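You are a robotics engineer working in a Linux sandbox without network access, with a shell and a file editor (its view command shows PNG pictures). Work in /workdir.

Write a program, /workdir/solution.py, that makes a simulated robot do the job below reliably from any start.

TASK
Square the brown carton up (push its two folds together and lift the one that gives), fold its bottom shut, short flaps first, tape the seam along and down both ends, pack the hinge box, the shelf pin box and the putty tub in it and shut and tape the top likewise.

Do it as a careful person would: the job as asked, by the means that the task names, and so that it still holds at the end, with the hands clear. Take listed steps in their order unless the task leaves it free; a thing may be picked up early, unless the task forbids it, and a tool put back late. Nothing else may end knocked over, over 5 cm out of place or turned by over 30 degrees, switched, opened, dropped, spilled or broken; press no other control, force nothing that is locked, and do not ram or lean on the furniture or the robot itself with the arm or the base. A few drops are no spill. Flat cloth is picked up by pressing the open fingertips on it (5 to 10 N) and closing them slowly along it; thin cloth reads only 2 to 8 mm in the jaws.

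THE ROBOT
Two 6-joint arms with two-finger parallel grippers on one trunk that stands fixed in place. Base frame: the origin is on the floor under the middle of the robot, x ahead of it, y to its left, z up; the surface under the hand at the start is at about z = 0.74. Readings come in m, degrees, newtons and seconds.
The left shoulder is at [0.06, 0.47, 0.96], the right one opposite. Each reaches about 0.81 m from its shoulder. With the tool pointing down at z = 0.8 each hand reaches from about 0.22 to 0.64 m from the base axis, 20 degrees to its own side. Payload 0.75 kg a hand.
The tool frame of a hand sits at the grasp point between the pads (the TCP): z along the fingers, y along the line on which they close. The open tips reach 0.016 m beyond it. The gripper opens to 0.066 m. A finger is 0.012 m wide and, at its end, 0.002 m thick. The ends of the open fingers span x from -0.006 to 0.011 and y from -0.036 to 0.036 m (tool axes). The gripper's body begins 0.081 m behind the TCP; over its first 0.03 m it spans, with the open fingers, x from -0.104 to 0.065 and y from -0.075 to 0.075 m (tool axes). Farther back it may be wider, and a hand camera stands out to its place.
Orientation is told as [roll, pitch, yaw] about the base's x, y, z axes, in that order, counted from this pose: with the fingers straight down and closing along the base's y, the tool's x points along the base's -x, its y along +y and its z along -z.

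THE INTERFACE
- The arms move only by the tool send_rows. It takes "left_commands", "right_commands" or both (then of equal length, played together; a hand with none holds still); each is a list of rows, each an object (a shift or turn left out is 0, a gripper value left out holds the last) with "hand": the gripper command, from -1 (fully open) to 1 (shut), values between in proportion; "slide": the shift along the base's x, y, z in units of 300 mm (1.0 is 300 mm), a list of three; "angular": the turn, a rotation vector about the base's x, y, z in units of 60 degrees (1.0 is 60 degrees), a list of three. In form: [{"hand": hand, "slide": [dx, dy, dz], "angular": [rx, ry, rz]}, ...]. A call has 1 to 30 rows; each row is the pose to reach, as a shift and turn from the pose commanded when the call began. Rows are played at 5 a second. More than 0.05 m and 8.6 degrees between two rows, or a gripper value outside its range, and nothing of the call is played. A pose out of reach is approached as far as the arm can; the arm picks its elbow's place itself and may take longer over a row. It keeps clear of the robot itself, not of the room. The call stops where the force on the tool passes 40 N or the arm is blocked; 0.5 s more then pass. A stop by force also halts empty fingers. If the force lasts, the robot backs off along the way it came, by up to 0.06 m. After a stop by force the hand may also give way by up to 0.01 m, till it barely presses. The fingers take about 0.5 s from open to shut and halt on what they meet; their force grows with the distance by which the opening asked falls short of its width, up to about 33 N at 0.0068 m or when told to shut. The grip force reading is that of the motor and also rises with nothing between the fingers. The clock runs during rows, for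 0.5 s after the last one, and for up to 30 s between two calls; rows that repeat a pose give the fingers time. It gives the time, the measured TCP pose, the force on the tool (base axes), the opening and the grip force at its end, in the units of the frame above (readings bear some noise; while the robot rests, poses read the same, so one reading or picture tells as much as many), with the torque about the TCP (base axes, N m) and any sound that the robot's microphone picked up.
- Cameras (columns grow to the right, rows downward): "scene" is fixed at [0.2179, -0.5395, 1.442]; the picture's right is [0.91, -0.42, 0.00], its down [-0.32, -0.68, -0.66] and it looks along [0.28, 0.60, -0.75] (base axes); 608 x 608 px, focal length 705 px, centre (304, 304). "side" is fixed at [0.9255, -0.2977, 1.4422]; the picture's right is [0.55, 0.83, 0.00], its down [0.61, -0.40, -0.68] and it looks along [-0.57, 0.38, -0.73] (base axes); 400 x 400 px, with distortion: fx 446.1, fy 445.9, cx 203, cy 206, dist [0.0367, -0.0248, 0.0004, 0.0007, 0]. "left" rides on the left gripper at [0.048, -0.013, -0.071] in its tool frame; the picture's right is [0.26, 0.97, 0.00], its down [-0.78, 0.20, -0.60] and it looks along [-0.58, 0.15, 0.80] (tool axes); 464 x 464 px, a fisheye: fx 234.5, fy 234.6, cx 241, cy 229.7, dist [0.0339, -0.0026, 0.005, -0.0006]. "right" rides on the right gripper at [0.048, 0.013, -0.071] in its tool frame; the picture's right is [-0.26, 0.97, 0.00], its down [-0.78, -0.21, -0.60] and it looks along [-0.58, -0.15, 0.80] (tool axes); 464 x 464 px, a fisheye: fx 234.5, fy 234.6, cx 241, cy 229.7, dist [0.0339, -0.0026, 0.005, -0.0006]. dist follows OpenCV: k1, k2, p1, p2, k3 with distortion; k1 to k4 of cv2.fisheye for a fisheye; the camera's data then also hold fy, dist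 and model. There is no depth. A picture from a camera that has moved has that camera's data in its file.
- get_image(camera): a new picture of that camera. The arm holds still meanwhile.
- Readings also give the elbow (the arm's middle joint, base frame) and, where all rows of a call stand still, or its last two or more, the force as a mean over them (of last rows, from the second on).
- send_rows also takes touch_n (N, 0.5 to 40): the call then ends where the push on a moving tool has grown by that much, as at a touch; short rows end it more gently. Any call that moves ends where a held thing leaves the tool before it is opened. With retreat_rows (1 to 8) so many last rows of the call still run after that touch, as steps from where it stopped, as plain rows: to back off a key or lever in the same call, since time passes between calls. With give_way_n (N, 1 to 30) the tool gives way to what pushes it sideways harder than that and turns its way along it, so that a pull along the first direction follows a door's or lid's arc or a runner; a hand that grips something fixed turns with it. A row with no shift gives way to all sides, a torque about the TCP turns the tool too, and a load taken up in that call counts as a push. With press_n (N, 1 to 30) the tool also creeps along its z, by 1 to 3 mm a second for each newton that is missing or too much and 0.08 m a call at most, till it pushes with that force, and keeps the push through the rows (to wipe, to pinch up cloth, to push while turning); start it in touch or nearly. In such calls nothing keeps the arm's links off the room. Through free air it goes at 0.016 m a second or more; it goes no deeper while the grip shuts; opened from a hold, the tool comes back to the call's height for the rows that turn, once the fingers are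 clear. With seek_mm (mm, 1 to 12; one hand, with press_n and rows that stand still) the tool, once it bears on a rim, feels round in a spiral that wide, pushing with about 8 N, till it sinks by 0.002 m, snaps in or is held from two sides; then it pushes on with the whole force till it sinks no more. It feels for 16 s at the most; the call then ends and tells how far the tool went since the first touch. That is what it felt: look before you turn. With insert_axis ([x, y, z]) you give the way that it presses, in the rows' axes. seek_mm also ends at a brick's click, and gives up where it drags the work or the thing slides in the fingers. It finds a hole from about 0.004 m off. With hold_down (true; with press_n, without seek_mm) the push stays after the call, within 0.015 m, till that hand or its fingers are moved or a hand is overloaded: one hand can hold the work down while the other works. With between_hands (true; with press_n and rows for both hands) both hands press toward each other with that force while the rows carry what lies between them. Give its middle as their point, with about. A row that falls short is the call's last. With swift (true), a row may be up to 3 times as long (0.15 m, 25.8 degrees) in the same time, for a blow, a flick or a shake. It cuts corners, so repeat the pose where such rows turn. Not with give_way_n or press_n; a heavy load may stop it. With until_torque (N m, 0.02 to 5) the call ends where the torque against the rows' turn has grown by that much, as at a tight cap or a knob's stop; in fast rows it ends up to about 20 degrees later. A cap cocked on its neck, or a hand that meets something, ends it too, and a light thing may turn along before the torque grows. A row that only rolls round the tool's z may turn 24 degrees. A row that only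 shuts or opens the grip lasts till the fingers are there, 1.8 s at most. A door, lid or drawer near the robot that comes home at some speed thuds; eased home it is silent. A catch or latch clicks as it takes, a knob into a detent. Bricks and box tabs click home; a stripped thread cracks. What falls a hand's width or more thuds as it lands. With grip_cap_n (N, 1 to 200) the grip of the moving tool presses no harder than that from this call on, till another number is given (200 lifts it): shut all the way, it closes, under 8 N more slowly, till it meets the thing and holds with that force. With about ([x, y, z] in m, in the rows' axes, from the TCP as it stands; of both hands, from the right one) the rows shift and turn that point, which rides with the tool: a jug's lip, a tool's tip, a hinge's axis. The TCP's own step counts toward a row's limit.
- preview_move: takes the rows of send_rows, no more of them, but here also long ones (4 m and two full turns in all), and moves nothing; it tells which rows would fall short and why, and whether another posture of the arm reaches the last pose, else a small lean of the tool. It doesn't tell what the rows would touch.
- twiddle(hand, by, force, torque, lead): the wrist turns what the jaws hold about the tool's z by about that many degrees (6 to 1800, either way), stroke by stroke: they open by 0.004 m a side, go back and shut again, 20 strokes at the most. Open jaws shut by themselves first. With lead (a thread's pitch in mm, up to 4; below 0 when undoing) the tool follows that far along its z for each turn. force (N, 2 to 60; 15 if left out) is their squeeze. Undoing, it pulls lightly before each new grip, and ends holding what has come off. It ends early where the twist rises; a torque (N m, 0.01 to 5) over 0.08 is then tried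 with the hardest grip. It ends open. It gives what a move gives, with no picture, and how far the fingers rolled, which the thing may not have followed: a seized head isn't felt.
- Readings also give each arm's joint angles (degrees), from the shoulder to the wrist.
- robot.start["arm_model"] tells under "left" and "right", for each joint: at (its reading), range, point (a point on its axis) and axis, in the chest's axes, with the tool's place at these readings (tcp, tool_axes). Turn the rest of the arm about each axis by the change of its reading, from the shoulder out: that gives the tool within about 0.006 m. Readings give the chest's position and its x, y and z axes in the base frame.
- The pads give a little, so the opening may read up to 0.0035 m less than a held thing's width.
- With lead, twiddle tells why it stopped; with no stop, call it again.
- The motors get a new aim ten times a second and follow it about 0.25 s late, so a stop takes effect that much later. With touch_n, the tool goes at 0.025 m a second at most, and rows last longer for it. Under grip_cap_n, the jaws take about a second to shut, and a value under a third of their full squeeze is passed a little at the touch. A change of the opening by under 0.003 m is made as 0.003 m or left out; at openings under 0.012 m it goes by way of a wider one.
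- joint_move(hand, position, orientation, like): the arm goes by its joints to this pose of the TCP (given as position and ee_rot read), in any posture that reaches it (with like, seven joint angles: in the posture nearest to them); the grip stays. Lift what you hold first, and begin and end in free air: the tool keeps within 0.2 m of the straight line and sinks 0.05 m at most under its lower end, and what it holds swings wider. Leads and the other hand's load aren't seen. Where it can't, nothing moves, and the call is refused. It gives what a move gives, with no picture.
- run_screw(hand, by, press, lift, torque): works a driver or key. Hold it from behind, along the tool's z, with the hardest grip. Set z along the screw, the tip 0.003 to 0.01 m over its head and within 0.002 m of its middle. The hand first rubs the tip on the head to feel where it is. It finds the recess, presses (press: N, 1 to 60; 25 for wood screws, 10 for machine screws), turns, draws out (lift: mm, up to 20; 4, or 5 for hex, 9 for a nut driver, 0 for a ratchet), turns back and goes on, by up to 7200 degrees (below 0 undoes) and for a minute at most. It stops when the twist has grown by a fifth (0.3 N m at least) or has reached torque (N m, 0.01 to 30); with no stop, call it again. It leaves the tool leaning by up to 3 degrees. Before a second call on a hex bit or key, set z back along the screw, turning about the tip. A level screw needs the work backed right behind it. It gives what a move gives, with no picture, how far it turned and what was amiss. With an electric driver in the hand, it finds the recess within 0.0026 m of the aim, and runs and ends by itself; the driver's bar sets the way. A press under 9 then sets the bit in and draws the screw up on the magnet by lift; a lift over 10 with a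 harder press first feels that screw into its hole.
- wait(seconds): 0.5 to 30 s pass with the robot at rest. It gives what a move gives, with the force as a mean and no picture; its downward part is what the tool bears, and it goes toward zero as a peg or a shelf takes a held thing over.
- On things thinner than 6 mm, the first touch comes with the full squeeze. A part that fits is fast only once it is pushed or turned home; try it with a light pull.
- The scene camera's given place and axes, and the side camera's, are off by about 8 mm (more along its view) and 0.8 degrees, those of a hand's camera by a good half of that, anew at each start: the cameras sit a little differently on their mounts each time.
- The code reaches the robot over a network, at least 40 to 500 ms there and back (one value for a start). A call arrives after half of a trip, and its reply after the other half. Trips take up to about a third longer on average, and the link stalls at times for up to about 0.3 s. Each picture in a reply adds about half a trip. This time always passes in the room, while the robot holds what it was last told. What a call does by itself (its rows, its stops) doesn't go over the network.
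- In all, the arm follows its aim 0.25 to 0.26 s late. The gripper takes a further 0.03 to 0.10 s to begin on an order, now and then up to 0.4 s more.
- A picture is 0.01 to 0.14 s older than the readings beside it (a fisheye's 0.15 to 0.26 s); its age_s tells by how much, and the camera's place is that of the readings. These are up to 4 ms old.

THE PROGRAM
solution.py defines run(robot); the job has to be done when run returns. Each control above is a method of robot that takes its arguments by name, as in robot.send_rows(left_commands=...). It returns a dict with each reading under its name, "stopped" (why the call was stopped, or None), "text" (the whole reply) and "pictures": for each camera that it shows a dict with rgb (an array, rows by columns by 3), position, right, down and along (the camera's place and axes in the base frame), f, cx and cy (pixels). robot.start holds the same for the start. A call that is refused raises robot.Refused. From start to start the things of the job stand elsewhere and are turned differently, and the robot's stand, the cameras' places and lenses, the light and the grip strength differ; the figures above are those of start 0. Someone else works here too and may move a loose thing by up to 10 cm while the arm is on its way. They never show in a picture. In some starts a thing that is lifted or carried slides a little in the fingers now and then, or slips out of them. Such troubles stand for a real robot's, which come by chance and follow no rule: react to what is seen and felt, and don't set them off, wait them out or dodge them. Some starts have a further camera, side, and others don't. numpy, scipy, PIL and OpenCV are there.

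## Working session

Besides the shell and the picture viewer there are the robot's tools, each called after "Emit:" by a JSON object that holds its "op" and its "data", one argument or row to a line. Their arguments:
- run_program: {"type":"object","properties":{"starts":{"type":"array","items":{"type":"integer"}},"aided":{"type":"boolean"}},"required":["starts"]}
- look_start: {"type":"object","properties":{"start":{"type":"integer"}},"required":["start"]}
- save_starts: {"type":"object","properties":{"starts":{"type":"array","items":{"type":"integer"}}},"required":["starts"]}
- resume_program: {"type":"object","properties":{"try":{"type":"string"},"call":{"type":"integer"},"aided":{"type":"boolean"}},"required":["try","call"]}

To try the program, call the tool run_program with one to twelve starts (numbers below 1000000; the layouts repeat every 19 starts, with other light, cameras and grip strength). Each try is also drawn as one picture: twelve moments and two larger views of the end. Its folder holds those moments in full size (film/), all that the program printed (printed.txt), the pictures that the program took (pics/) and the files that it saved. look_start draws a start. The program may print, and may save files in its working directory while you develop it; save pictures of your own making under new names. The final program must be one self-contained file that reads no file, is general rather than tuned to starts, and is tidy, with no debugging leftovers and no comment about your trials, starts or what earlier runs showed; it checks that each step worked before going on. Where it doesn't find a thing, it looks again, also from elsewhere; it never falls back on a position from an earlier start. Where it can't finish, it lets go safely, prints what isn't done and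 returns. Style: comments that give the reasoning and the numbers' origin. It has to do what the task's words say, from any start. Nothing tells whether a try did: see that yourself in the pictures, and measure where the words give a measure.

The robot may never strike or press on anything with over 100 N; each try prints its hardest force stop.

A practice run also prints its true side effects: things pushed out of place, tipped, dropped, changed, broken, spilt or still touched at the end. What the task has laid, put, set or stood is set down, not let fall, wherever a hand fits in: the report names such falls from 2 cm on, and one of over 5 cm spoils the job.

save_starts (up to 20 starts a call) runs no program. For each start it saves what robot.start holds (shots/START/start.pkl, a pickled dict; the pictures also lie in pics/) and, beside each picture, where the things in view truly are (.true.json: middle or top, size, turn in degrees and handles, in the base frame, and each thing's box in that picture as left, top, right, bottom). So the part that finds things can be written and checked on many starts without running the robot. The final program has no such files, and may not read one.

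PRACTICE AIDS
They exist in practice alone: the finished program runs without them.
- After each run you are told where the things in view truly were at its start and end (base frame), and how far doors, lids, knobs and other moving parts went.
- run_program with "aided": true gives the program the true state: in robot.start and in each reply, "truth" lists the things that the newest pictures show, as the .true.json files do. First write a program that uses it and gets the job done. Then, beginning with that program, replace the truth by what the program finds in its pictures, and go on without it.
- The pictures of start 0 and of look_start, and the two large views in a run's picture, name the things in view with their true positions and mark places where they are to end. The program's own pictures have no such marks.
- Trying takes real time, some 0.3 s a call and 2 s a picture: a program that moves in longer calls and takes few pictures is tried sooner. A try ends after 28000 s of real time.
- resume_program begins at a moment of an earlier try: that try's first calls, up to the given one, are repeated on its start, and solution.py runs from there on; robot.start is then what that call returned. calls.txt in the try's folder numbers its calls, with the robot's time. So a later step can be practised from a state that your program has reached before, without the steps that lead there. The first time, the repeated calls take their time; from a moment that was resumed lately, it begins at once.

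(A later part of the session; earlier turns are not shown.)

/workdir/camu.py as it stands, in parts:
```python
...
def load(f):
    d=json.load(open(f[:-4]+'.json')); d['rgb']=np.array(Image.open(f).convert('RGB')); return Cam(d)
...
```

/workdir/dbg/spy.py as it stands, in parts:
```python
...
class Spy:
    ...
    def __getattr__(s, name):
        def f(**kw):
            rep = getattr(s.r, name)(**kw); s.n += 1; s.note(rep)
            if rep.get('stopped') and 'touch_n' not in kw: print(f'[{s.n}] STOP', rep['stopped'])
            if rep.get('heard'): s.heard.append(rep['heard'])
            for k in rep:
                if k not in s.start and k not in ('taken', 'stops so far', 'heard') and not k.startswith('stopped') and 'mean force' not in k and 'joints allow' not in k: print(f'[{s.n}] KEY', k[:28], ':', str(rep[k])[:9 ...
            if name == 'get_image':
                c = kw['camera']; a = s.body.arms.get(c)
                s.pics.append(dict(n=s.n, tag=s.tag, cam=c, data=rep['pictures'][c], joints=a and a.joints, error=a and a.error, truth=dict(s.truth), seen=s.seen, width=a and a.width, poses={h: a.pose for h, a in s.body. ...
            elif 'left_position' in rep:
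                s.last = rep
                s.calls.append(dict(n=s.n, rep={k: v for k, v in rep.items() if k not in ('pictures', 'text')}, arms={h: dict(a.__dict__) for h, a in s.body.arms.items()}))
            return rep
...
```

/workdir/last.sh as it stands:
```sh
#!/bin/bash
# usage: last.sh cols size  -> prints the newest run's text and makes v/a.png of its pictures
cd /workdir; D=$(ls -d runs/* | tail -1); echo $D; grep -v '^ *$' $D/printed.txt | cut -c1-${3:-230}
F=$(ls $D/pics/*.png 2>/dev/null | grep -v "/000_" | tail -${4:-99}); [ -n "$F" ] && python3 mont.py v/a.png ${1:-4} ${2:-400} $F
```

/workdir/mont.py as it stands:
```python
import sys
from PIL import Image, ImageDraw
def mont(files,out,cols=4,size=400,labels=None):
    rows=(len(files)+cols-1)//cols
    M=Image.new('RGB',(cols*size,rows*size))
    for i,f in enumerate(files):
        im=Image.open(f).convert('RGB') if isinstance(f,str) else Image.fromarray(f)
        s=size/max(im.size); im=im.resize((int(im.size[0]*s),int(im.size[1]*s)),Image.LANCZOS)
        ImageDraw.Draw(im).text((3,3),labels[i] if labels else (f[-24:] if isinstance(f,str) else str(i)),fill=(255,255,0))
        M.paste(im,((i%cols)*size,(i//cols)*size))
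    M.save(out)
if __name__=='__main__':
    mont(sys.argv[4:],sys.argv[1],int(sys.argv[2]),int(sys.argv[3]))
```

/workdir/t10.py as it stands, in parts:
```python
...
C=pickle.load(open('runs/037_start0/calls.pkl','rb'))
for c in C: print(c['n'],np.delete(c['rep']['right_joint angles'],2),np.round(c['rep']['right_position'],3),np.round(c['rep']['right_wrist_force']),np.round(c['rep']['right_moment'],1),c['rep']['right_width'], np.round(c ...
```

```bash
cd /workdir && for f in f3 f8 f9 f10 f11 f13; do echo "#### $f"; cat ex/$f.py; done; cat dry.py; cat dev.py
```

```text
#### f3
def main(b):
    flat,views=survey(b); print(flat)
    c=vec(flat[0],flat[1],0); Rz=turn(flat[2]*Z)
    def P(h,y,z,t=17,f=0,fz=0):
        R=Rz@leaning(h,t,90); return Pose(c+Rz@vec(0,y,z)-0.009*R[:,0],R,Rz@vec(0,-SIDE[h]*f,fz))
    sh=max(0,0.005-flat[1]); A=-.185+sh
    b.move(grip=SHUT,left=P('left',A+.385,.80),right=P('right',-.195,.81,8))
    b.move(left=P('left',A+.385,.751),right=P('right',-.195,.745,8),speed=.06); st(); b.settle(*HANDS); st()
    b.move(left=P('left',A+.374,.7487),right=P('right',A,.7442),speed=.04); st(); b.settle(*HANDS,within=.001); st()
    def L(th,f,fz=0): return P('left',A+.22+.15*cos(th),.7435+.15*sin(th),17,f,fz)
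    b.move(left=[L(2,f) for f in range(2,27,4)],right=[P('right',A,.7442,17,f) for f in range(2,27,4)]); st()
    for th,f in ((5,26),(8,24),(14,18),(25,10),(45,5),(60,3),(75,2)):
        b.move(left=L(th,f),right=P('right',A-.003*sin(th),.7442+max(0,th-45)*.00003,17+max(0,th-45)/6,f),speed=.03); st(th)
    pic(); mark('a',flat=flat,A=A)
    b.move(left=L(85,2,-2),right=P('right',A-.003,.747,28,2),speed=.03); st()
    b.move(left=L(88,2,-5)); b.move(right=P('right',A-.06,.83,28)); st()
    b.move(right=P('right',A-.13,.86,50)); st()
    for th in (95,105,115):
        b.move(left=L(th,1,-5),speed=.03); st(th)
    pic()
    for th in (105,95):
        b.move(left=L(th,0,-1),speed=.03); st(th)
    b.move(left=P('left',A+.3,.95)); st(); S.wait(seconds=3); st('',(),True); pic()
#### f8
def main(b):
    c=vec(.3855,.013,.9135)
    def P(h,d,z,w=.066,f=0,fz=0):
        s=SIDE[h]; return Pose(c+vec(.03,s*(.11-d+w/2),z),leaning(h,0,0,-15),vec(0,-s*f,-fz))
    def go(As,**o): return b.move(**{h:[P(h,*a) for a in As] for h in HANDS},**o)
    go([(-.03,.12),(-.025,.06)],grip=OPEN); b.settle(*HANDS)
    go([(-.005,.06),(0,.06,.066,3),(.03,.048,.066,3,2),(.042,.025,.066,2,4),(.045,0,.066,0,4)],speed=.05); st('90')
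    go([(.045,-.035,.066,-2,3)],speed=.05); st('130'); pic()
    for w,hold in ((.031,5),(.024,5),(.016,5),(.016,20)):
        g=(.03-w)/.04
        go([(w-.0035,-.035,w,0,2)],grip=g); S.wait(seconds=hold); st((w,hold,b.left.width))
        go([(.045,-.035)],grip=OPEN); go([(.045,.04)],speed=.05); st('rest',()); S.wait(seconds=10); st('rest',())
        if w==.024: pic()
        if hold<20: go([(.045,-.035,.066,-2,3)],speed=.05)
    pic(); mark('short')
#### f9
def main(b):
    b.move(**{h:[Pose(vec(.41,SIDE[h]*.11,1.03),leaning(h,0,0,-15)),Pose(vec(.36,SIDE[h]*.22,1.05),leaning(h,30,90))] for h in HANDS},grip=-.2)
    c=carton_c()[0]*(1,1,0); c1=vec(.36,-.025,0)
    def G(a,z): return Pose(c+(c1-c)*a/40+turn(a*Z)@vec(-.0767,0,z),turn(a*Z)@leaning('right',25,90))
    b.move(right=[G(0,1.02)]); b.settle('right'); b.move(right=G(0,.94),speed=.06); b.grip('right',SHUT)
    b.move(right=[G(a,.955) for a in range(0,41,10)]); b.move(right=G(40,.94),speed=.04); b.grip('right',-.2); b.move(right=G(40,1.03)); st('free',())
    c,yaw=carton_c(); rim=Rim(c,wrap(yaw-90,180)); print(c,rim.yaw)
    b.move(**{h:[Pose(c+vec(0,SIDE[h]*.2,.15),leaning(h,50,90-SIDE[h]*sp)) for sp in (30,60)] for h in HANDS}); mark('yawed'); fold_long_flaps(b,rim); st('roof')
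    b.move(right=[Pose(vec(.34,-.3,1.0),leaning('right',40,90))]); c,yaw=carton_c(); rim=Rim(c,wrap(yaw-90,180))
    b.move(left=astride(rim,0,.07)); b.settle('left'); b.move(.04,left=[astride(rim,0,.04),astride(rim,0,.002,14)]); st('held',['left']); mark('held')
    if min(S.truth[k+' bottom flap']['now'] for k in ('front','back'))<80: return
    take_gun(b,gun_true(np.eye(3))); gt()
    b.move(right=[Pose(vec(.44,-.3,.86),b.right.aim.R,3*Z),Pose(vec(.47,-.2,.865),rim.R@upright(),3*Z)]); gt(); mark('gun')
    if b.right.width<.015: return
    c,yaw=carton_c(); rim=Rim(c+.002*Z,wrap(yaw-90,180)); b.right.steer(gun_true(b.right.pose.R))
    def P(y,z,fy=0,fz=0,lean=0): return rim.pose(vec(0,y,z),upright(lean),vec(0,fy,3-fz))
    b.move(right=P(-.145,-.055)); b.settle('right'); gt('ready'); mark('ready',rim=rim)
    b.move(right=[P(-.126,-.055),P(-.126,-.055,4)],speed=.03); gt('press'); pic()
    for z in (-.04,-.02,0):
        b.move(right=P(-.126,z,4),speed=.03); gt(z)
    pic()
    b.move(right=[P(-.111-.014*cos(a),.013*sin(a),4*cos(a),6*sin(a)) for a in (30,60,90)],speed=.03); gt('top')
    b.move(right=P(-.08,.012,0,7),speed=.03); gt('in'); pic(); mark('in',rim=rim); print(list(S.truth)[14:])
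#### f10
def main(b):
    rim=M['rim']
    def P(y,z,fy=0,fz=0,lean=0): return rim.pose(vec(0,y,z),upright(lean),vec(0,fy,3-fz))
    def g(tag):
        t=gun_true(b.right.pose.R); print(f'[{S.n}]',tag,mm(rim.R.T@(t.p-rim.middle)),'slip',mm(rim.R.T@(t.p-b.right.pose.p)),'F',i3(rim.R.T@b.right.force),S.heard,'' if state()==S.__dict__.get('was') else state()); S.was=state(); S.heard=[]
    L=-35
    b.move(right=[P(-.14,-.065,0,0,L),P(-.126,-.065,0,0,L),P(-.126,-.065,10,0,L)],speed=.03); g('press')
    for z in (-.04,-.015): b.move(right=P(-.126,z,10,-2,L),speed=.03); g(z)
    b.move(right=[P(-.126,.005,10,-2,L),P(-.126,.028,7,-2,-25)],speed=.03); g('corner')
    b.move(right=P(-.103,.022,1,-1,-15),speed=.03); g('over')
    b.move(right=P(-.103,.012,1,10,-5),speed=.03); g('down')
    b.move(right=P(-.05,.012,2,10),speed=.03); g('in')
    if (rim.R.T@b.right.force)[1]<-6: return
    pic(); mark('half',rim=rim)
    side=lambda z,f=0: rim.pose(vec(.062,.04,z+.005),turn(-50*Z)@leaning('left',45,0),-f*Z)
    b.move(left=[astride(rim,0,.01),astride(rim,.03,.05)]); g('left off'); pic()
    b.move(left=[side(.04)],grip=SHUT); b.move(left=side(0,15),speed=.04); g('side')
    for y in (-.01,.03,.07,.10): b.move(right=P(y,.012,2,10,max(0,y-.035)*400),speed=.03); g(y)
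    pic(); mark('edge',rim=rim)
    b.move(right=P(.105,.012,0,5,48),speed=.03); g('lean')
    b.move(right=P(.13,.008,0,3,48),speed=.03); g('out')
    b.move(right=P(.127,-.012,-3,2,48),speed=.03); g('round')
    for z in (-.025,-.05): b.move(right=P(.126,z,-10,1,48),speed=.03); g(z)
    pic(); mark('end',rim=rim)
    b.move(right=[P(.15,-.05,0,0,48)],speed=.03); g('off'); b.move(right=[P(.15,.08,0,0,20)],speed=.05); g('up'); pic()
#### f11
def main(b):
    rim=M['rim']
    def P(y,z,fy=0,fz=0,lean=0): return rim.pose(vec(0,y,z),upright(lean),vec(0,fy,3-fz))
    def g(tag):
        t=gun_true(b.right.pose.R); G=rim.R.T@t.R; print(f'[{S.n}]',tag,mm(rim.R.T@(t.p-rim.middle)),'lean',round(atan2(-G[1,0],-G[2,0])),'slip',mm(rim.R.T@(t.p-b.right.pose.p)),'F',i3(b.right.force),S.last['right_moment'],(b.right.joints-b.right.goal).round(1),S.heard); S.heard=[]
    for l in (55,48): 
        b.move(right=P(.126,-.04,-10,0,l),speed=.03); h=S.heard; g(l)
    b.move(right=[P(.135,-.04,0,0,l)],speed=.03); g('off')
    for z in (-.035,-.03,-.02,-.01,0,.01,.02,.04,.06):
        ok=b.move(right=[P(.135,z,0,0,48)],speed=.025); g(z)
        if not ok: pic(); pic('scene'); return
    b.move(right=[P(-.15,.06,0,0,0)],speed=.05); g('back')
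    b.move(left=[b.left.aim._replace(push=0*Z),Pose(b.left.aim.p+.04*Z,b.left.aim.R),Pose(vec(.25,.17,.93),leaning('left',50,60))],grip=OPEN); pic('left')
#### f13
def at_short(rim,hand,lean,off=0,z=-.01,push=0):
    s=SIDE[hand]; R=leaning(hand,lean,0,-15)
    return rim.pose(vec(.025,s*(LONG/2+BOARD+off),z)-s*.034*R[:,1],R,push*R[:,2])
def corner(rim,hand,a,down=0,out=0,up=0,d=.035):
    s=SIDE[hand]; r=np.interp(a,(0,30),(.04,.06)); L=57
    dx,dz=d+BOARD-r*sin(a),(r*cos(a)+.005)/sin(L); w=min(.066,math.hypot(dx,dz)); R=leaning(hand,L,s*atan2(dx,dz))
    global WID; WID=w
    return rim.pose(vec(s*(SHORT/2-d),s*(.085+out),up-.005)-s*(w/2+.002)*R[:,1]-.0035*R[:,0],R,-down*Z)
def tip(rim,hand,x,z,fx=0,fz=0,lean=35):
    s=SIDE[hand]; R=leaning(hand,lean,0,-12)
    return rim.pose(vec(s*x,s*.01,z)-.0035*R[:,0],R,vec(s*fx,0,-fz))
def wall(rim,hand,off=0,z=-.03,push=0):
    s=SIDE[hand]; R=leaning(hand,37-13*s,-90*s)
    return rim.pose(vec(0,s*(LONG/2+BOARD+off),z)-(.0035-.0055*s)*R[:,0],R,-s*push*Y)
def main(b):
    rim=true_rim(Rim(vec(.385,.013,.917),0)); world('carton',rim)
    def go(f,As,**o): return b.move(**{h:[f(rim,h,*a) for a in As] for h in HANDS},**o)
    world('carton',rim,90)
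    go(corner,[(-12,0,.075,.05)]); b.settle(*HANDS)
    go(corner,[(-12,0,0,.03),(-12,2),(-12,10)],speed=.05); st('pressed'); pic()
    for a in (0,10,20,30,40,50,60,70):
        corner(rim,'left',a); go(corner,[(a,10)],grip=(.03-WID)/.04); st((a,b.left.width))
        if a==30: pic()
    pic(); S.wait(seconds=4)
    go(corner,[(45,6)],grip=OPEN); go(corner,[(30,0),(30,0,.03,.012),(30,0,.07,.03)],speed=.05); st('out'); pic(); mark('caught',rim=rim)
    if not DRY and S.truth['front bottom flap']['now']<22: return
    rim=true_rim(rim); world('carton',rim,90,90)
    go(tip,[(.07,.09,0,0,45),(.065,.06,0,0,45)],grip=SHUT); b.settle(*HANDS)
    go(tip,[(.0785-.055*sin(a)+.004*cos(a),.055*cos(a)+.003,-5*cos(a),5*sin(a),45) for a in range(30,91,10)],speed=.04); S.wait(seconds=4); st('shut')
    go(tip,[(.04,.04,0,0,45),(.06,.08,0,0,45)]); st('roof',()); mark('roof',rim=rim); rim=true_rim(rim); world('carton',rim,90,50)
    go(wall,[(.025,.08),(.015,)],grip=OPEN); b.settle(*HANDS); go(wall,[(0,),(0,-.03,5)],speed=.04)
    r0=rim
    b.move(.08,**{h:[wall(Rim(r0.middle+k*(vec(.36,-.03,.917)-r0.middle),r0.yaw+k*(40-r0.yaw)),h,0,-.03,5) for k in np.linspace(0,1,9)] for h in HANDS}); rim=Rim(vec(.36,-.03,.917),40)
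    go(wall,[(0,),(.015,),(.015,.06)],speed=.05); st('swivel'); rim=true_rim(rim); print(rim.middle,rim.yaw); pic(); mark('swivel',rim=rim)
"""kinematic dry run of solution.py: python3 dry.py [-v]"""
import sys,pickle,copy
from scipy.spatial import cKDTree
exec(compile(open('/workdir/solution.py').read(),'solution.py','exec'))
DRY=True
def box(lo,hi,d=.008):
    g=[np.linspace(a,b,max(2,int((b-a)/d)+2)) for a,b in zip(lo,hi)]
    P=np.stack(np.meshgrid(*g,indexing='ij'),-1); m=np.ones(P.shape[:3],bool); m[1:-1,1:-1,1:-1]=0; return P[m]
BODY={'rail':box((-.025,-.075,.095),(.025,.075,.125)),'bracket':np.r_[box((-.10,-.025,.105),(-.06,.025,.15)),box((-.12,-.025,.125),(-.03,.025,.155))],'cam':box((.025,-.025,.09),(.065,.025,.115)),'wrist':box((-.035,-.035,.125),(.035,.035,.24),.014)}
def cloud(a,w):
    p,R=forward(a.hand,a.goal+a.error[:6]); out=dict(BODY)
    out['finger']=np.array([(x,s*y,h) for h in np.arange(0,.091,.0075) for s in (1,-1) for x in np.linspace(max(-.002-.385*h,-.032),min(.009+.25*h,.03),4) for y in (w/2+.087*h,w/2+min(.003+.385*h,.025))])
    out={k:p+(v*(1,1,-1)+TIP*Z)@R.T for k,v in out.items()}
    q=a.goal; e=(SHOULDER+UPPER_ARM*(turn(q[0]*Z)@turn((q[1]+ELBOW_KINK-90)*Y))[:,0])*(1,-SIDE[a.hand],1); wr=p-WRIST_TO_TCP*R[:,2]
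    F=axes(e-wr,Z+.01*X); out['fore']=wr+box((-.03,-.03,0),(.03,.03,.33),.02)@F.T
    if np.linalg.norm(a.point)>.1:
        G=R@a.frame; r=p+R@a.point; t=np.linspace(0,6.28,30)
        g=np.r_[box((-.06,-.011,-.015),(.06,.011,.015)),box((.222,-.045,-.027),(.247,-.005,.027)),*[np.c_[.129+.055*np.cos(t),.027+.055*np.sin(t),0*t+z] for z in (-.027,0,.027)]]
        out['gun']=r+(g-ROLLER)@G.T
    return out
def carton_cloud(rim,short=0,long=0,low=None):
    P=[box((-.0785,-.1135,TABLE-rim.middle[2]),(.0785,.1135,0),.005)]; P[0]=P[0][(abs(P[0][:,0])>.078)|(abs(P[0][:,1])>.113)]
    for s in (1,-1):
        for r in np.linspace(0,.076,14):
            P+=[np.array([(s*(.077-r*sin(long)),y,r*cos(long)) for y in np.linspace(-.107,.107,40)]),np.array([(x,s*(.112-r*sin(short)),r*cos(short)-.0035) for x in np.linspace(-.072,.072,28)])]
    return rim.middle+np.concatenate(P)@rim.R.T
WORLD={}
def world(name,*a,**k):
    if not a: WORLD.pop(name,0)
    else: WORLD[name]=cKDTree(carton_cloud(*a,**k) if name=='carton' else box(*a))
world('goods',(.22,.27,.74),(.56,.46,.795))
log={}; W={'left':.066,'right':.066}; last={}
def note(k,v,lim):
    if v<lim: log[k]=min(log.get(k,9e9),v)
def check(a,pose):
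    q0=a.goal; out=_cf(a,pose); q=a.goal; h=a.hand[0].upper()
    qc=inverse(a.hand,*out,q)
    note(h+' elbow',min(q[2],qc[2]),42); note(h+' q6',abs(q[4]),10); note(h+' -step',-np.abs(q-q0).max()*(not fake.jumping),-22)
    for i,m in enumerate(np.minimum(q-JOINT_MIN,JOINT_MAX-q)):
        if i!=2: note(f'{h} lim{(1,2,4,5,6,7)[i]}',m,9)
    fake.clouds[a.hand].append(copy.copy(a))
    return out
Arm.command_for=check
class Fake:
    Refused=RuntimeError; jumping=False
    def __init__(s): s.start=pickle.load(open('shots/0/start.pkl','rb')); s.clouds={h:[] for h in HANDS}; s.t=0; s.start['truth']=None
    def reply(s,arms=None):
        r={'stopped':None}
        for h in HANDS:
            q=arms[h]['goal'] if arms else S.body.arms[h].goal; p,R=forward(h,q)
            r.update({h+'_position':p,h+'_ee_rot':Rotation.from_matrix(R@DOWN).as_euler('xyz',degrees=True),h+'_joint angles':np.insert(q,2,0),h+'_wrist_force':[0,0,0],h+'_width':W[h]})
        return r
    def scan(s):
        n=max(map(len,s.clouds.values())); s.t+=n/5+.7
        for i in sorted({*range(0,n,2),n-1}):
            C={h:cloud(s.clouds[h][i] if len(s.clouds[h])>i else S.body.arms[h],W[h]) for h in HANDS}
            T=cKDTree(np.concatenate(list(C['right'].values())))
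            for k,P in C['left'].items(): note('hands:'+k,T.query(P,distance_upper_bound=.03)[0].min()*1000,22)
            for h in HANDS:
                if not s.clouds[h]: continue
                for k,P in C[h].items():
                    t=h[0].upper()+k+'/'
                    if k!='finger': note(t+'table',(P[:,2].min()-TABLE)*1000,12)
                    note(t+'plate',np.maximum(P[:,0]-.17,P[:,2]-.83).min()*1000,12)
                    note(t+'placard',np.maximum(.61+(P[:,2]-.74)*.3-P[:,0],np.maximum(abs(P[:,1])-.26,P[:,2]-1.02)).min()*1000,12)
                    for w,T in WORLD.items():
                        if k!='finger': note(t+w,T.query(P,distance_upper_bound=.02)[0].min()*1000,9)
        if log or '-v' in sys.argv:
            f=sys._getframe(); names=[]
            while f:
                if f.f_code.co_filename=='solution.py' and f.f_code.co_name not in ('f','move','run','<module>','settle','jump','grip'): names.append(f'{f.f_code.co_name}:{f.f_lineno}')
                f=f.f_back
            print(f'<{S.n+1}>',' '.join(names[:2]),', '.join(f'{k} {v:.0f}' for k,v in log.items()),*([h[0].upper()+i3(a.goal) for h,a in S.body.arms.items() if s.clouds[h]] if '-v' in sys.argv else []))
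        log.clear(); s.clouds={h:[] for h in HANDS}
    def send_rows(s,**k):
        for h in HANDS:
            rows=k.get(h+'_commands',[]); prev=(np.zeros(3),np.eye(3))
            for r in rows:
                now=(vec(*r['slide'])*.3,turn(vec(*r['angular'])*60))
                note(h+' -rowmm',-np.linalg.norm(now[0]-prev[0])*1000,-47); note(h+' -rowdeg',-np.linalg.norm(turn_of(now[1]@prev[1].T)),-8.2); prev=now
                if 'hand' in r: W[h]=float(np.clip(.03-.04*r['hand'],0,.066))
        s.scan(); return s.reply()
    def joint_move(s,**k): log.pop(k['hand'][0].upper()+' -step',0); s.scan(); s.t+=3; return s.reply()
    def wait(s,seconds): s.t+=seconds; return s.reply()
    def get_image(s,camera): return {'pictures':s.start['pictures']}
fake=Fake()
if RESUME: fake.start.update(fake.reply(pickle.loads(RESUME)['arms']))
st=gt=mark=pic=lambda *a,**k:None
if __name__=='__main__':
    import os; os.chdir('/tmp'); run(fake); print('time',round(fake.t),'calls',S.n)
import glob,pickle,sys,time
for f in sorted(glob.glob('/workdir/src/*.py')): exec(compile(open(f).read(),f,'exec'))
import builtins
for _k, _v in list(globals().items()):
    if isinstance(_v, type) and _v.__module__ == __name__: _v.__module__ = 'builtins'; setattr(builtins, _k, _v)
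np.set_printoptions(precision=2,suppress=True,linewidth=170)
def rpy2R(rpy): return Rotation.from_euler('xyz', rpy, degrees=True).as_matrix() @ DOWN
def img(v): return np.ascontiguousarray(np.clip(v.rgb*140,0,255).astype(np.uint8)[...,::-1])
def tile(ims,cols,f='/workdir/v/a.png',s=1):
    ims=list(ims)+[ims[0]*0]*(-len(ims)%cols)
    m=np.vstack([np.hstack(ims[i:i+cols]) for i in range(0,len(ims),cols)]); cv2.imwrite(f,cv2.resize(m,None,fx=s,fy=s,interpolation=cv2.INTER_AREA))
def path_q(hand, poses, q0=None):
    q = vec(40,0,90,0,80,30) if q0 is None else q0; out=[]; far=0
    P=[poses[0]]
    for a,b in zip(poses,poses[1:]): P+=between(a,b,max(1,int(max(np.linalg.norm(turn_of(b.R@a.R.T))/2,np.linalg.norm(a.p-b.p)/.01))))
    for p in P:
        q=inverse(hand,p.p-TIP*p.R[:,2],p.R,q); out.append(q); far=max(far,np.linalg.norm(forward(hand,q)[0]-(p.p-TIP*p.R[:,2])))
    return np.array(out),far
def show_q(tag,hand,poses,q0=None):
    Q,far=path_q(hand,poses,q0)
    print(tag,hand[0],'start',Q[0].round(),'end',Q[-1].round(),'margin',np.minimum(Q-JOINT_MIN,JOINT_MAX-Q).min(0).round(),'min|q6|',np.abs(Q[:,4]).min().round(),'step',np.abs(np.diff(Q,axis=0)).max().round(),'FAR' if far>1e-4 else '')
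    return Q[-1]
```

```bash
cd /workdir && grep -v '^ *$' runs/043*/printed.txt | cut -c1-230; ls runs | tail -3; ls runs/043*; python3 - <<'E'
import json,glob
f=sorted(glob.glob('shots/0/pics/*scene*.true.json')+glob.glob('shots/0/*scene*.true.json'))
print(f)
d=json.load(open(f[0]))
for t in (d if isinstance(d,list) else d.get('things',d)): print(t)
E
```

```text
[101] pressed L(452 81 936)e(2 -3 4)F(4 -1 18) R(323 -56 938)e(-2 3 2)F(1 4 14) BB=2 LB=101 RB=94 W=88 carton(465 13 866) y90.0 t90
[103] (0, 0.0621) L(447 81 936)e(-0 -2 2)F(7 -5 9) R(326 -55 939)e(-3 3 1)F(-4 -3 13) BB=8 FB=5 LB=101 RB=94 W=88 carton(464 13 866) y90.0 t90
[104] (10, 0.0621) L(444 80 938)e(1 -0 1)F(7 -5 8) R(329 -54 940)e(-4 2 0)F(-3 -1 10) BB=14 FB=11 LB=100 W=88 carton(464 13 866) y90.0 t90
[105] (20, 0.0623) L(440 80 939)e(2 1 0)F(5 -4 10) R(334 -54 941)e(-4 2 -0)F(-3 -0 11) BB=22 FB=21 LB=100 W=88 carton(464 13 866) y90.0 t90
[106] (30, 0.0624) L(436 80 939)e(3 2 -2)F(7 -4 8) R(339 -53 941)e(-5 2 -1)F(-4 -1 10) BB=33 FB=30 LB=100 BT=2 W=88 carton(463 14 866) y90.0 t90
[108] (40, 0.0582) L(432 82 936)e(4 3 -3)F(9 -4 6) R(340 -52 938)e(-9 5 -2)F(-5 -0 10) BB=42 FB=39 LB=101 RB=99 BT=3 W=89 carton(462 17 866) y90.0 t90
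[109] (50, 0.0516) L(429 84 934)e(5 3 -2)F(7 -4 7) R(342 -51 935)e(-12 8 -0)F(-4 2 8) BB=50 FB=48 LB=99 RB=100 BT=3 W=90 carton(461 19 866) y90.0 t90
[110] STOP stopped in row 2 (left hand): the arm was blocked; the commanded pose is now the measured one
[110] (60, 0.0454) L(428 87 933)e(0 0 0)F(-0 1 1) R(343 -52 933)e(0 0 0)F(-1 -1 4) BB=58 FB=49 BT=4 W=91 carton(459 21 866) y90.0 t90
[111] STOP stopped in row 7 (left hand): the arm was blocked; the commanded pose is now the measured one
[111] (70, 0.0387) L(431 89 937)e(0 0 0)F(1 -1 0) R(334 -48 934)e(0 0 0)F(-1 -2 2) BB=60 FB=52 LB=94 BT=2 W=91 carton(460 18 874) y86.0 t93
[115] out L(431 146 976)e(-1 -1 6)F(7 -3 -2) R(346 -124 980)e(1 1 9)F(4 4 -2) BB=30 FB=30 LB=84 RB=84 W=90 carton(457 92 882) y92.0 t87
[116] MARK caught
[122] STOP stopped in row 13 (left hand): the force on the tool passed its limit at 43 N (the readings are from after the stop); the commanded pose is now the measured one
[123] shut L(441 109 992)e(0 0 0)F(-2 3 -0) R(342 81 965)e(0 0 0)F(-2 -5 3) BB=66 FB=60 LB=89 RB=89 BT=5 W=87 carton(499 60 920) y103.0 t103
[124] roof  BB=37 FB=59 LB=88 RB=87 W=89 carton(490 45 934) y95.0 t103
[124] MARK roof
[126] STOP stopped in row 1 (left hand): the force on the tool passed its limit at 48 N (the readings are from after the stop); the commanded pose is now the measured one
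[127] STOP stopped in row 8 (left hand): the force on the tool passed its limit at 40 N (the readings are from after the stop); the commanded pose is now the measured one
[129] swivel L(275 69 983)e(-1 -1 7)F(-0 -1 -4) R(450 -134 975)e(3 -1 4)F(1 1 -4) BB=19 FB=24 LB=84 RB=82 W=90 carton(482 39 854) y89.0 t90
[0.432 0.117 0.853] 0.0
[130] MARK swivel
041_start0
042_start0
043_start0
calls.pkl
calls.txt
film
film.png
mark_caught.pkl
mark_roof.pkl
mark_swivel.pkl
pics
pics.pkl
printed.txt
solution.py
['shots/0/pics/000_scene.true.json']
{'name': 'brown carton', 'centre': [0.38, -0.095, 0.742], 'size': [0.22, 0.101, 0.004], 'yaw': 90.0, 'tilt': 0, 'foot_top_z': [0.74, 0.743], 'box': [221, 374, 357, 484]}
{'name': 'hinge box', 'centre': [0.45, 0.378, 0.77], 'size': [0.1, 0.052, 0.036], 'yaw': -94.0, 'tilt': 0, 'foot_top_z': [0.752, 0.788], 'box': [172, 105, 223, 166]}
{'name': 'brown carton inside', 'top': [0.425, -0.095, 0.818], 'size': [0.208, 0.138], 'yaw': 90.0}
{'name': 'shelf pin box', 'centre': [0.36, 0.38, 0.767], 'size': [0.075, 0.045, 0.03], 'yaw': -86.0, 'tilt': 0, 'foot_top_z': [0.752, 0.782]}
{'name': 'putty tub', 'centre': [0.275, 0.381, 0.772], 'size': [0.054, 0.053, 0.04], 'yaw': -91.0, 'tilt': 0, 'foot_top_z': [0.752, 0.792], 'box': [65, 141, 105, 182]}
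{'name': 'brown carton front top flap', 'centre': [0.291, -0.095, 0.742], 'handles': [[0.261, -0.095, 0.742]], 'moves': 'turns', 'axis': [0.0, 1.0, 0.0], 'pivot': [0.329, -0.095, 0.742], 'now': 0.0, 'shut_open': [90.0, 0.0], 'box': [145, 358, 270, 509]}
{'name': 'brown carton back top flap', 'centre': [0.291, 0.055, 0.751], 'handles': [[0.261, 0.055, 0.751]], 'moves': 'turns', 'axis': [0.0, -1.0, 0.0], 'pivot': [0.329, 0.055, 0.751], 'now': 0.0, 'shut_open': [90.0, 0.0], 'box': [112, 255, 220, 395]}
{'name': 'brown carton left top flap', 'centre': [0.295, -0.13, 0.748], 'handles': [[0.265, -0.13, 0.748]], 'moves': 'turns', 'axis': [0.0, -1.0, -0.03], 'pivot': [0.333, -0.13, 0.748], 'now': 0.0, 'shut_open': [90.0, 0.0], 'box': [164, 374, 273, 506]}
{'name': 'brown carton back wall', 'centre': [0.38, 0.055, 0.751], 'moves': 'turns', 'axis': [1.0, 0.0, 0.0], 'pivot': [0.38, 0.165, 0.749], 'now': 178.0, 'shut_open': [90.0, 0.0], 'box': [165, 231, 301, 375]}
{'name': 'brown carton left wall', 'centre': [0.38, -0.13, 0.748], 'moves': 'turns', 'axis': [1.0, 0.0, 0.0], 'pivot': [0.38, -0.055, 0.749], 'now': 2.0, 'shut_open': [90.0, 0.0], 'box': [225, 346, 354, 481]}
{'name': 'returns board', 'centre': [0.365, 0.379, 0.746], 'size': [0.15, 0.27, 0.012], 'yaw': -91.0, 'tilt': 0, 'foot_top_z': [0.74, 0.752], 'box': [52, 112, 245, 217]}
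{'name': 'brown carton right top flap', 'centre': [0.295, 0.09, 0.744], 'handles': [[0.265, 0.09, 0.744]], 'moves': 'turns', 'axis': [0.0, 1.0, 0.03], 'pivot': [0.333, 0.09, 0.744], 'now': -0.0, 'shut_open': [90.0, 0.0]}
{'name': 'brown carton left bottom flap', 'centre': [0.465, -0.13, 0.748], 'handles': [[0.495, -0.106, 0.749]], 'moves': 'turns', 'axis': [0.0, 1.0, 0.03], 'pivot': [0.427, -0.13, 0.748], 'now': 0.0, 'shut_open': [90.0, 0.0], 'box': [298, 327, 411, 445]}
{'name': 'brown carton front bottom flap', 'centre': [0.469, -0.095, 0.742], 'handles': [[0.499, -0.131, 0.742]], 'moves': 'turns', 'axis': [0.0, -1.0, 0.0], 'pivot': [0.431, -0.095, 0.742], 'now': 0.0, 'shut_open': [90.0, 0.0], 'box': [299, 324, 414, 445]}
{'name': 'brown carton back bottom flap', 'centre': [0.469, 0.055, 0.751], 'handles': [[0.499, 0.09, 0.751]], 'moves': 'turns', 'axis': [0.0, 1.0, 0.0], 'pivot': [0.431, 0.055, 0.751], 'now': 0.0, 'shut_open': [90.0, 0.0], 'box': [237, 217, 354, 343]}
{'name': 'red tape gun', 'centre': [0.384, -0.331, 0.769], 'size': [0.307, 0.125, 0.058], 'yaw': 11.0, 'tilt': 0, 'foot_top_z': [0.74, 0.798], 'handles': [[0.296, -0.366, 0.769]], 'box': [315, 466, 536, 608]}
```

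```bash
cd /workdir
./last.sh 3 400 10 >/dev/null; ls runs/043*/pics
```

```text
133_side.json
133_side.png
139_side.json
139_side.png
144_side.json
144_side.png
149_side.json
149_side.png
164_side.json
164_side.png
```

View /workdir/v/a.png

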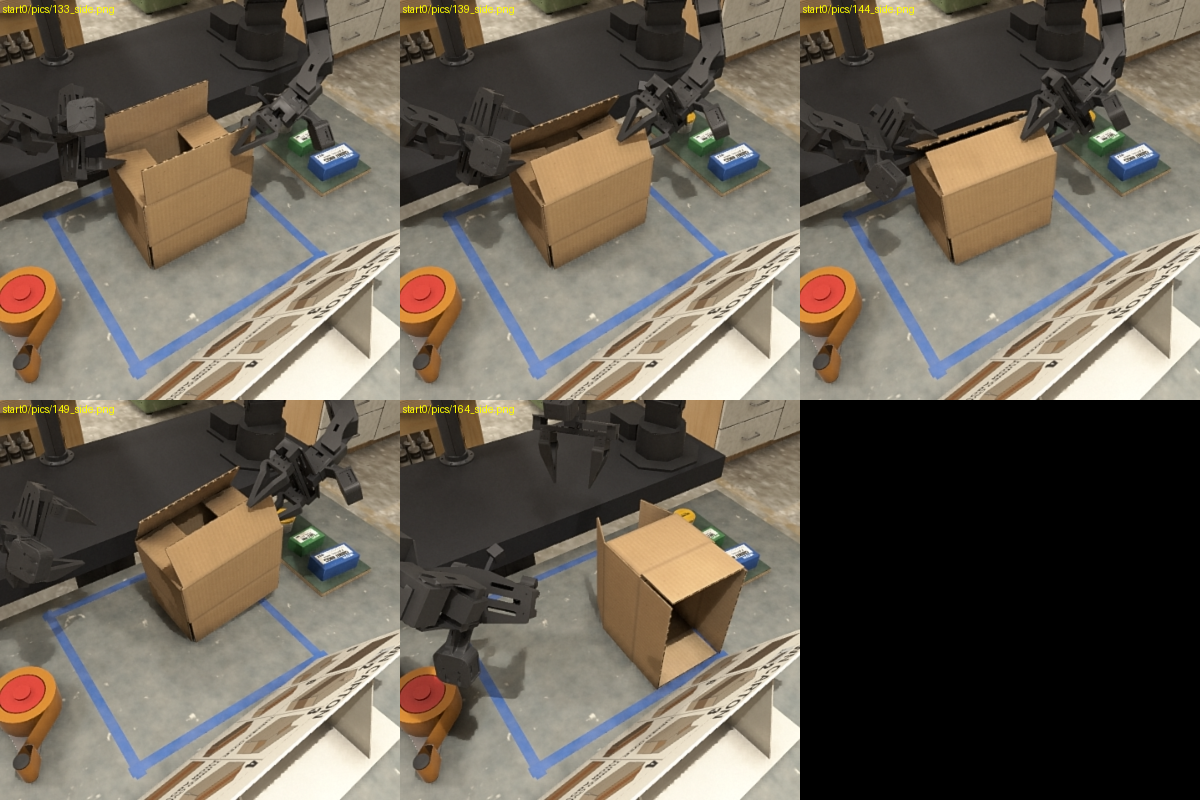

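```bash
cd /workdir && python3 - <<'E'
import cv2,numpy as np
ims=[cv2.resize(cv2.imread(f'runs/043_start0/pics/{n}_side.png')[y:y+130,x:x+130],None,fx=4,fy=4,interpolation=cv2.INTER_CUBIC) for n,x,y in ((139,180,60),(144,180,60),(149,190,20))]
cv2.imwrite('v/a.png',np.clip(np.hstack(ims).astype(float)**.75*4.2,0,255).astype(np.uint8))
E
python3 - <<'E'
import sys; sys.path.insert(0,'/workdir')
from dev import *
C=pickle.load(open('/workdir/runs/043_start0/calls.pkl','rb'))
for c in C:
    if 108<=c['n']<=116:
        r=c['rep']; T={t['name'].replace('brown carton ',''):t for t in r.get('truth') or []}
        print(c['n'],r['left_width'],r['left_grip_force'],r['right_width'],r['left_position'],r['left_ee_rot'],r['left_wrist_force'],{k[:8]:T[k]['now'] for k in T if 'bottom' in k},T.get('brown carton',{}).get('centre'))
E
```

```text
108 0.0582 0.1 0.0579 [0.4372, 0.0966, 0.944] [-56.5, 2.3, 5.0] [9.0, -4.4, 6.0] {'left bot': 100.7, 'right bo': 99.4, 'front bo': 39.4, 'back bot': 42.0} [0.462, 0.017, 0.866]
109 0.0516 1.0 0.0514 [0.4347, 0.0982, 0.9411] [-56.5, -3.3, 1.4] [7.1, -3.9, 6.6] {'left bot': 99.3, 'right bo': 99.6, 'front bo': 48.0, 'back bot': 50.2} [0.461, 0.019, 0.866]
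110 0.0454 6.6 0.0438 [0.433, 0.1022, 0.94] [-57.3, -1.2, 3.2] [-0.3, 0.9, 1.2] {'left bot': 95.9, 'right bo': 96.6, 'front bo': 49.0, 'back bot': 57.7} [0.459, 0.021, 0.866]
111 0.0387 6.7 0.0398 [0.436, 0.1041, 0.944] [-58.2, -4.3, 2.0] [0.7, -1.4, 0.0] {'left bot': 94.3, 'right bo': 95.5, 'front bo': 52.5, 'back bot': 59.6} [0.46, 0.018, 0.874]
113 0.0387 6.4 0.0398 [0.4365, 0.1042, 0.9437] [-58.1, -4.3, 2.3] [1.5, -0.4, 0.0] {'left bot': 92.6, 'right bo': 95.2, 'front bo': 52.4, 'back bot': 58.5} [0.46, 0.019, 0.874]
114 0.0655 0.0 0.0652 [0.4345, 0.0962, 0.9505] [-56.6, -4.5, 0.7] [-2.3, 1.7, 3.7] {'left bot': 91.0, 'right bo': 92.4, 'front bo': 39.2, 'back bot': 38.9} [0.46, 0.017, 0.866]
115 0.0658 0.5 0.0658 [0.4365, 0.1604, 0.9842] [-56.8, 3.8, 5.3] [6.9, -2.9, -2.4] {'right bo': 84.4, 'front bo': 29.5, 'back bot': 29.9, 'left bot': 84.5} [0.457, 0.092, 0.882]
```

View /workdir/v/a.png

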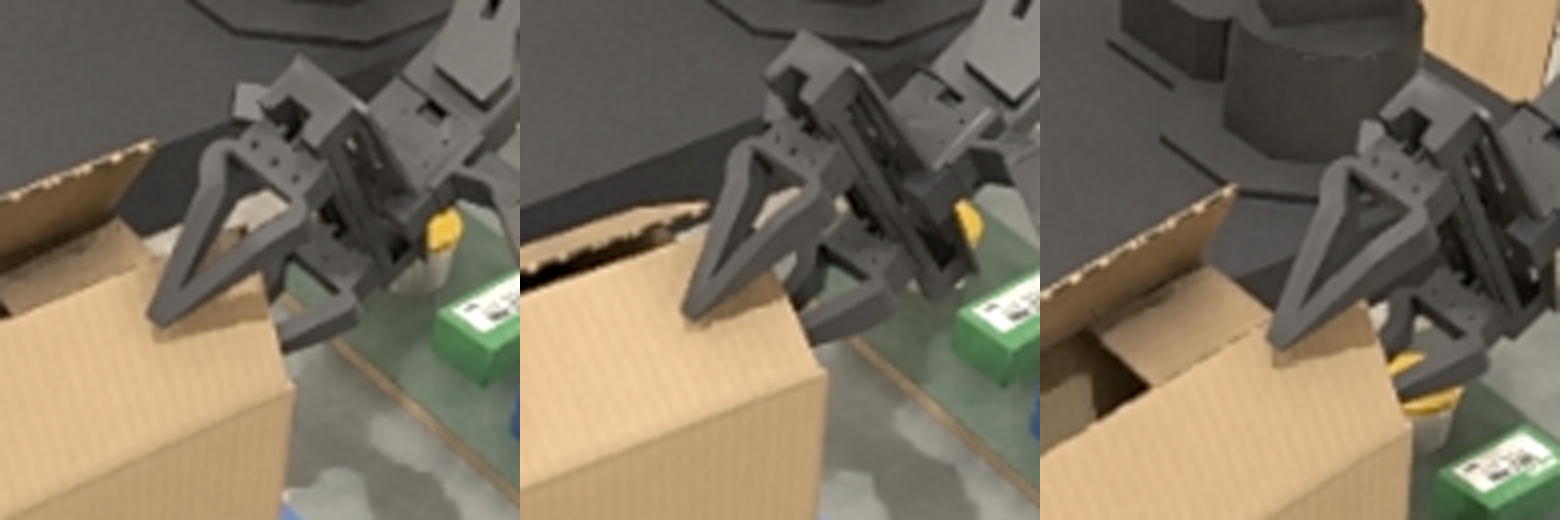

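```bash
cd /workdir && cat ex/f12.py; grep -v '^ *$' runs/042*/printed.txt | cut -c1-200 | head -8; grep -n "at_short" runs/042*/solution.py
python3 - <<'E'
import cv2,numpy as np,glob
im=cv2.imread('/workdir/start0/pics/000_left.png'); print(im.shape)
ims=[]
for s in (0,3,7):
    im=cv2.imread(f'/workdir/shots/{s}/pics/000_right.png'); ims.append(cv2.resize(im[0:200,40:440],None,fx=2,fy=2,interpolation=cv2.INTER_CUBIC))
cv2.imwrite('/workdir/v/a.png',np.vstack(ims[:2]))
E
```

```text
def at_short(rim,hand,lean,off=0,z=-.01,push=0):
    s=SIDE[hand]; R=leaning(hand,lean,0,-15)
    return rim.pose(vec(.03,s*(LONG/2+BOARD+off),z)-s*.034*R[:,1],R,push*R[:,2])
def main(b):
    c,yaw=carton_c(); rim=Rim(c,wrap(yaw-90,180)); print(c,rim.yaw)
    def go(As,**o): return b.move(**{h:[at_short(rim,h,*a) for a in As] for h in HANDS},**o)
    b.move(**{h:Pose(c+vec(0,SIDE[h]*.17,.04),leaning(h,60,-45)) for h in HANDS},grip=OPEN)
    go([(60,.05)]); b.settle(*HANDS)
    go([(60,.03),(60,0,-.01,4)],speed=.04); st('60')
    go([(l,0,-.01,4) for l in (45,30,15,0)],speed=.04); st('0')
    for i,(off,z) in enumerate(((.018,-.030),(.02,-.038),(.025,-.042),(.03,-.046))):
        if i:
            c,yaw=carton_c(); rim=Rim(c,wrap(yaw-90,180))
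            go([(20,.04,.06),(0,.018,.03)])
        go([(0,off,z,4)],speed=.04); S.wait(seconds=5); st('deep',())
        go([(0,.018,.03),(30,.05,.07)]); st('rest',())
        c,yaw=carton_c(); rim=Rim(c,wrap(yaw-90,180))
        ready={h:at_long_flap(rim,h,0,off=.02) for h in HANDS}
        b.move(**{h:[p._replace(p=p.p+.12*Z),p] for h,p in ready.items()}); b.settle(*HANDS)
        b.move(.04,**{h:[at_long_flap(rim,h,a,min(a,5)) for a in range(0,31,5)] for h in HANDS}); st('long30')
        b.move(.04,**{h:[at_long_flap(rim,h,a,8) for a in (40,50)] for h in HANDS}); st('long50')
        if S.truth['front bottom flap']['now']>36: pic(); break
        b.move(.06,**{h:[at_long_flap(rim,h,20),p,p._replace(p=p.p+.12*Z)] for h,p in ready.items()})
[92] MARK up
[94] deep L(410 96 907)e(1 4 -3)F(-4 7 2) R(412 -70 909)e(2 -4 -0)F(-4 -6 2) FT=5 W=89 carton(467 11 866) y90.0 t90
[95] rest  LB=54 RB=55 W=89 carton(462 10 866) y90.0 t90
[95] MARK short
[101] pressed L(452 89 933)e(10 9 -2)F(10 -2 6) R(322 -52 933)e(-12 3 -4)F(-8 -4 11) BB=3 LB=107 RB=102 BT=2 W=87 carton(461 23 866) y97.0 t90
[103] (0.055, 0.0525) L(448 89 930)e(9 7 -1)F(8 -2 6) R(327 -54 929)e(-10 3 -5)F(-5 0 7) BB=8 LB=107 RB=98 W=87 carton(462 23 866) y98.0 t90
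[104] (0.044, 0.0439) L(443 91 926)e(7 6 -2)F(9 -4 6) R(326 -56 927)e(-14 5 -4)F(-4 3 10) BB=10 FB=4 LB=104 RB=101 BT=2 W=87 carton(461 24 866) y99.0 t90
[105] (0.033, 0.0366) L(444 95 924)e(11 7 0)F(11 -5 7) R(326 -56 924)e(-17 7 -3)F(-6 4 10) BB=10 FB=9 LB=103 RB=99 W=88 carton(463 27 866) y99.0 t90
694:def at_short(rim,hand,lean,off=0,z=-.01,push=0):
709:    go(at_short,[(40,.06,.08),(60,.045)],grip=OPEN); b.settle(*HANDS); mark('up',rim=rim)
711:    go(at_short,[(60,.03)]+[(l,0,-.01,4) for l in (60,45,30,15,5)],speed=.04); S.wait(seconds=3); st('deep')
712:    go(at_short,[(10,.018,.03),(40,.06,.03)]); st('rest',()); mark('short',rim=rim)
(464, 464, 3)
```

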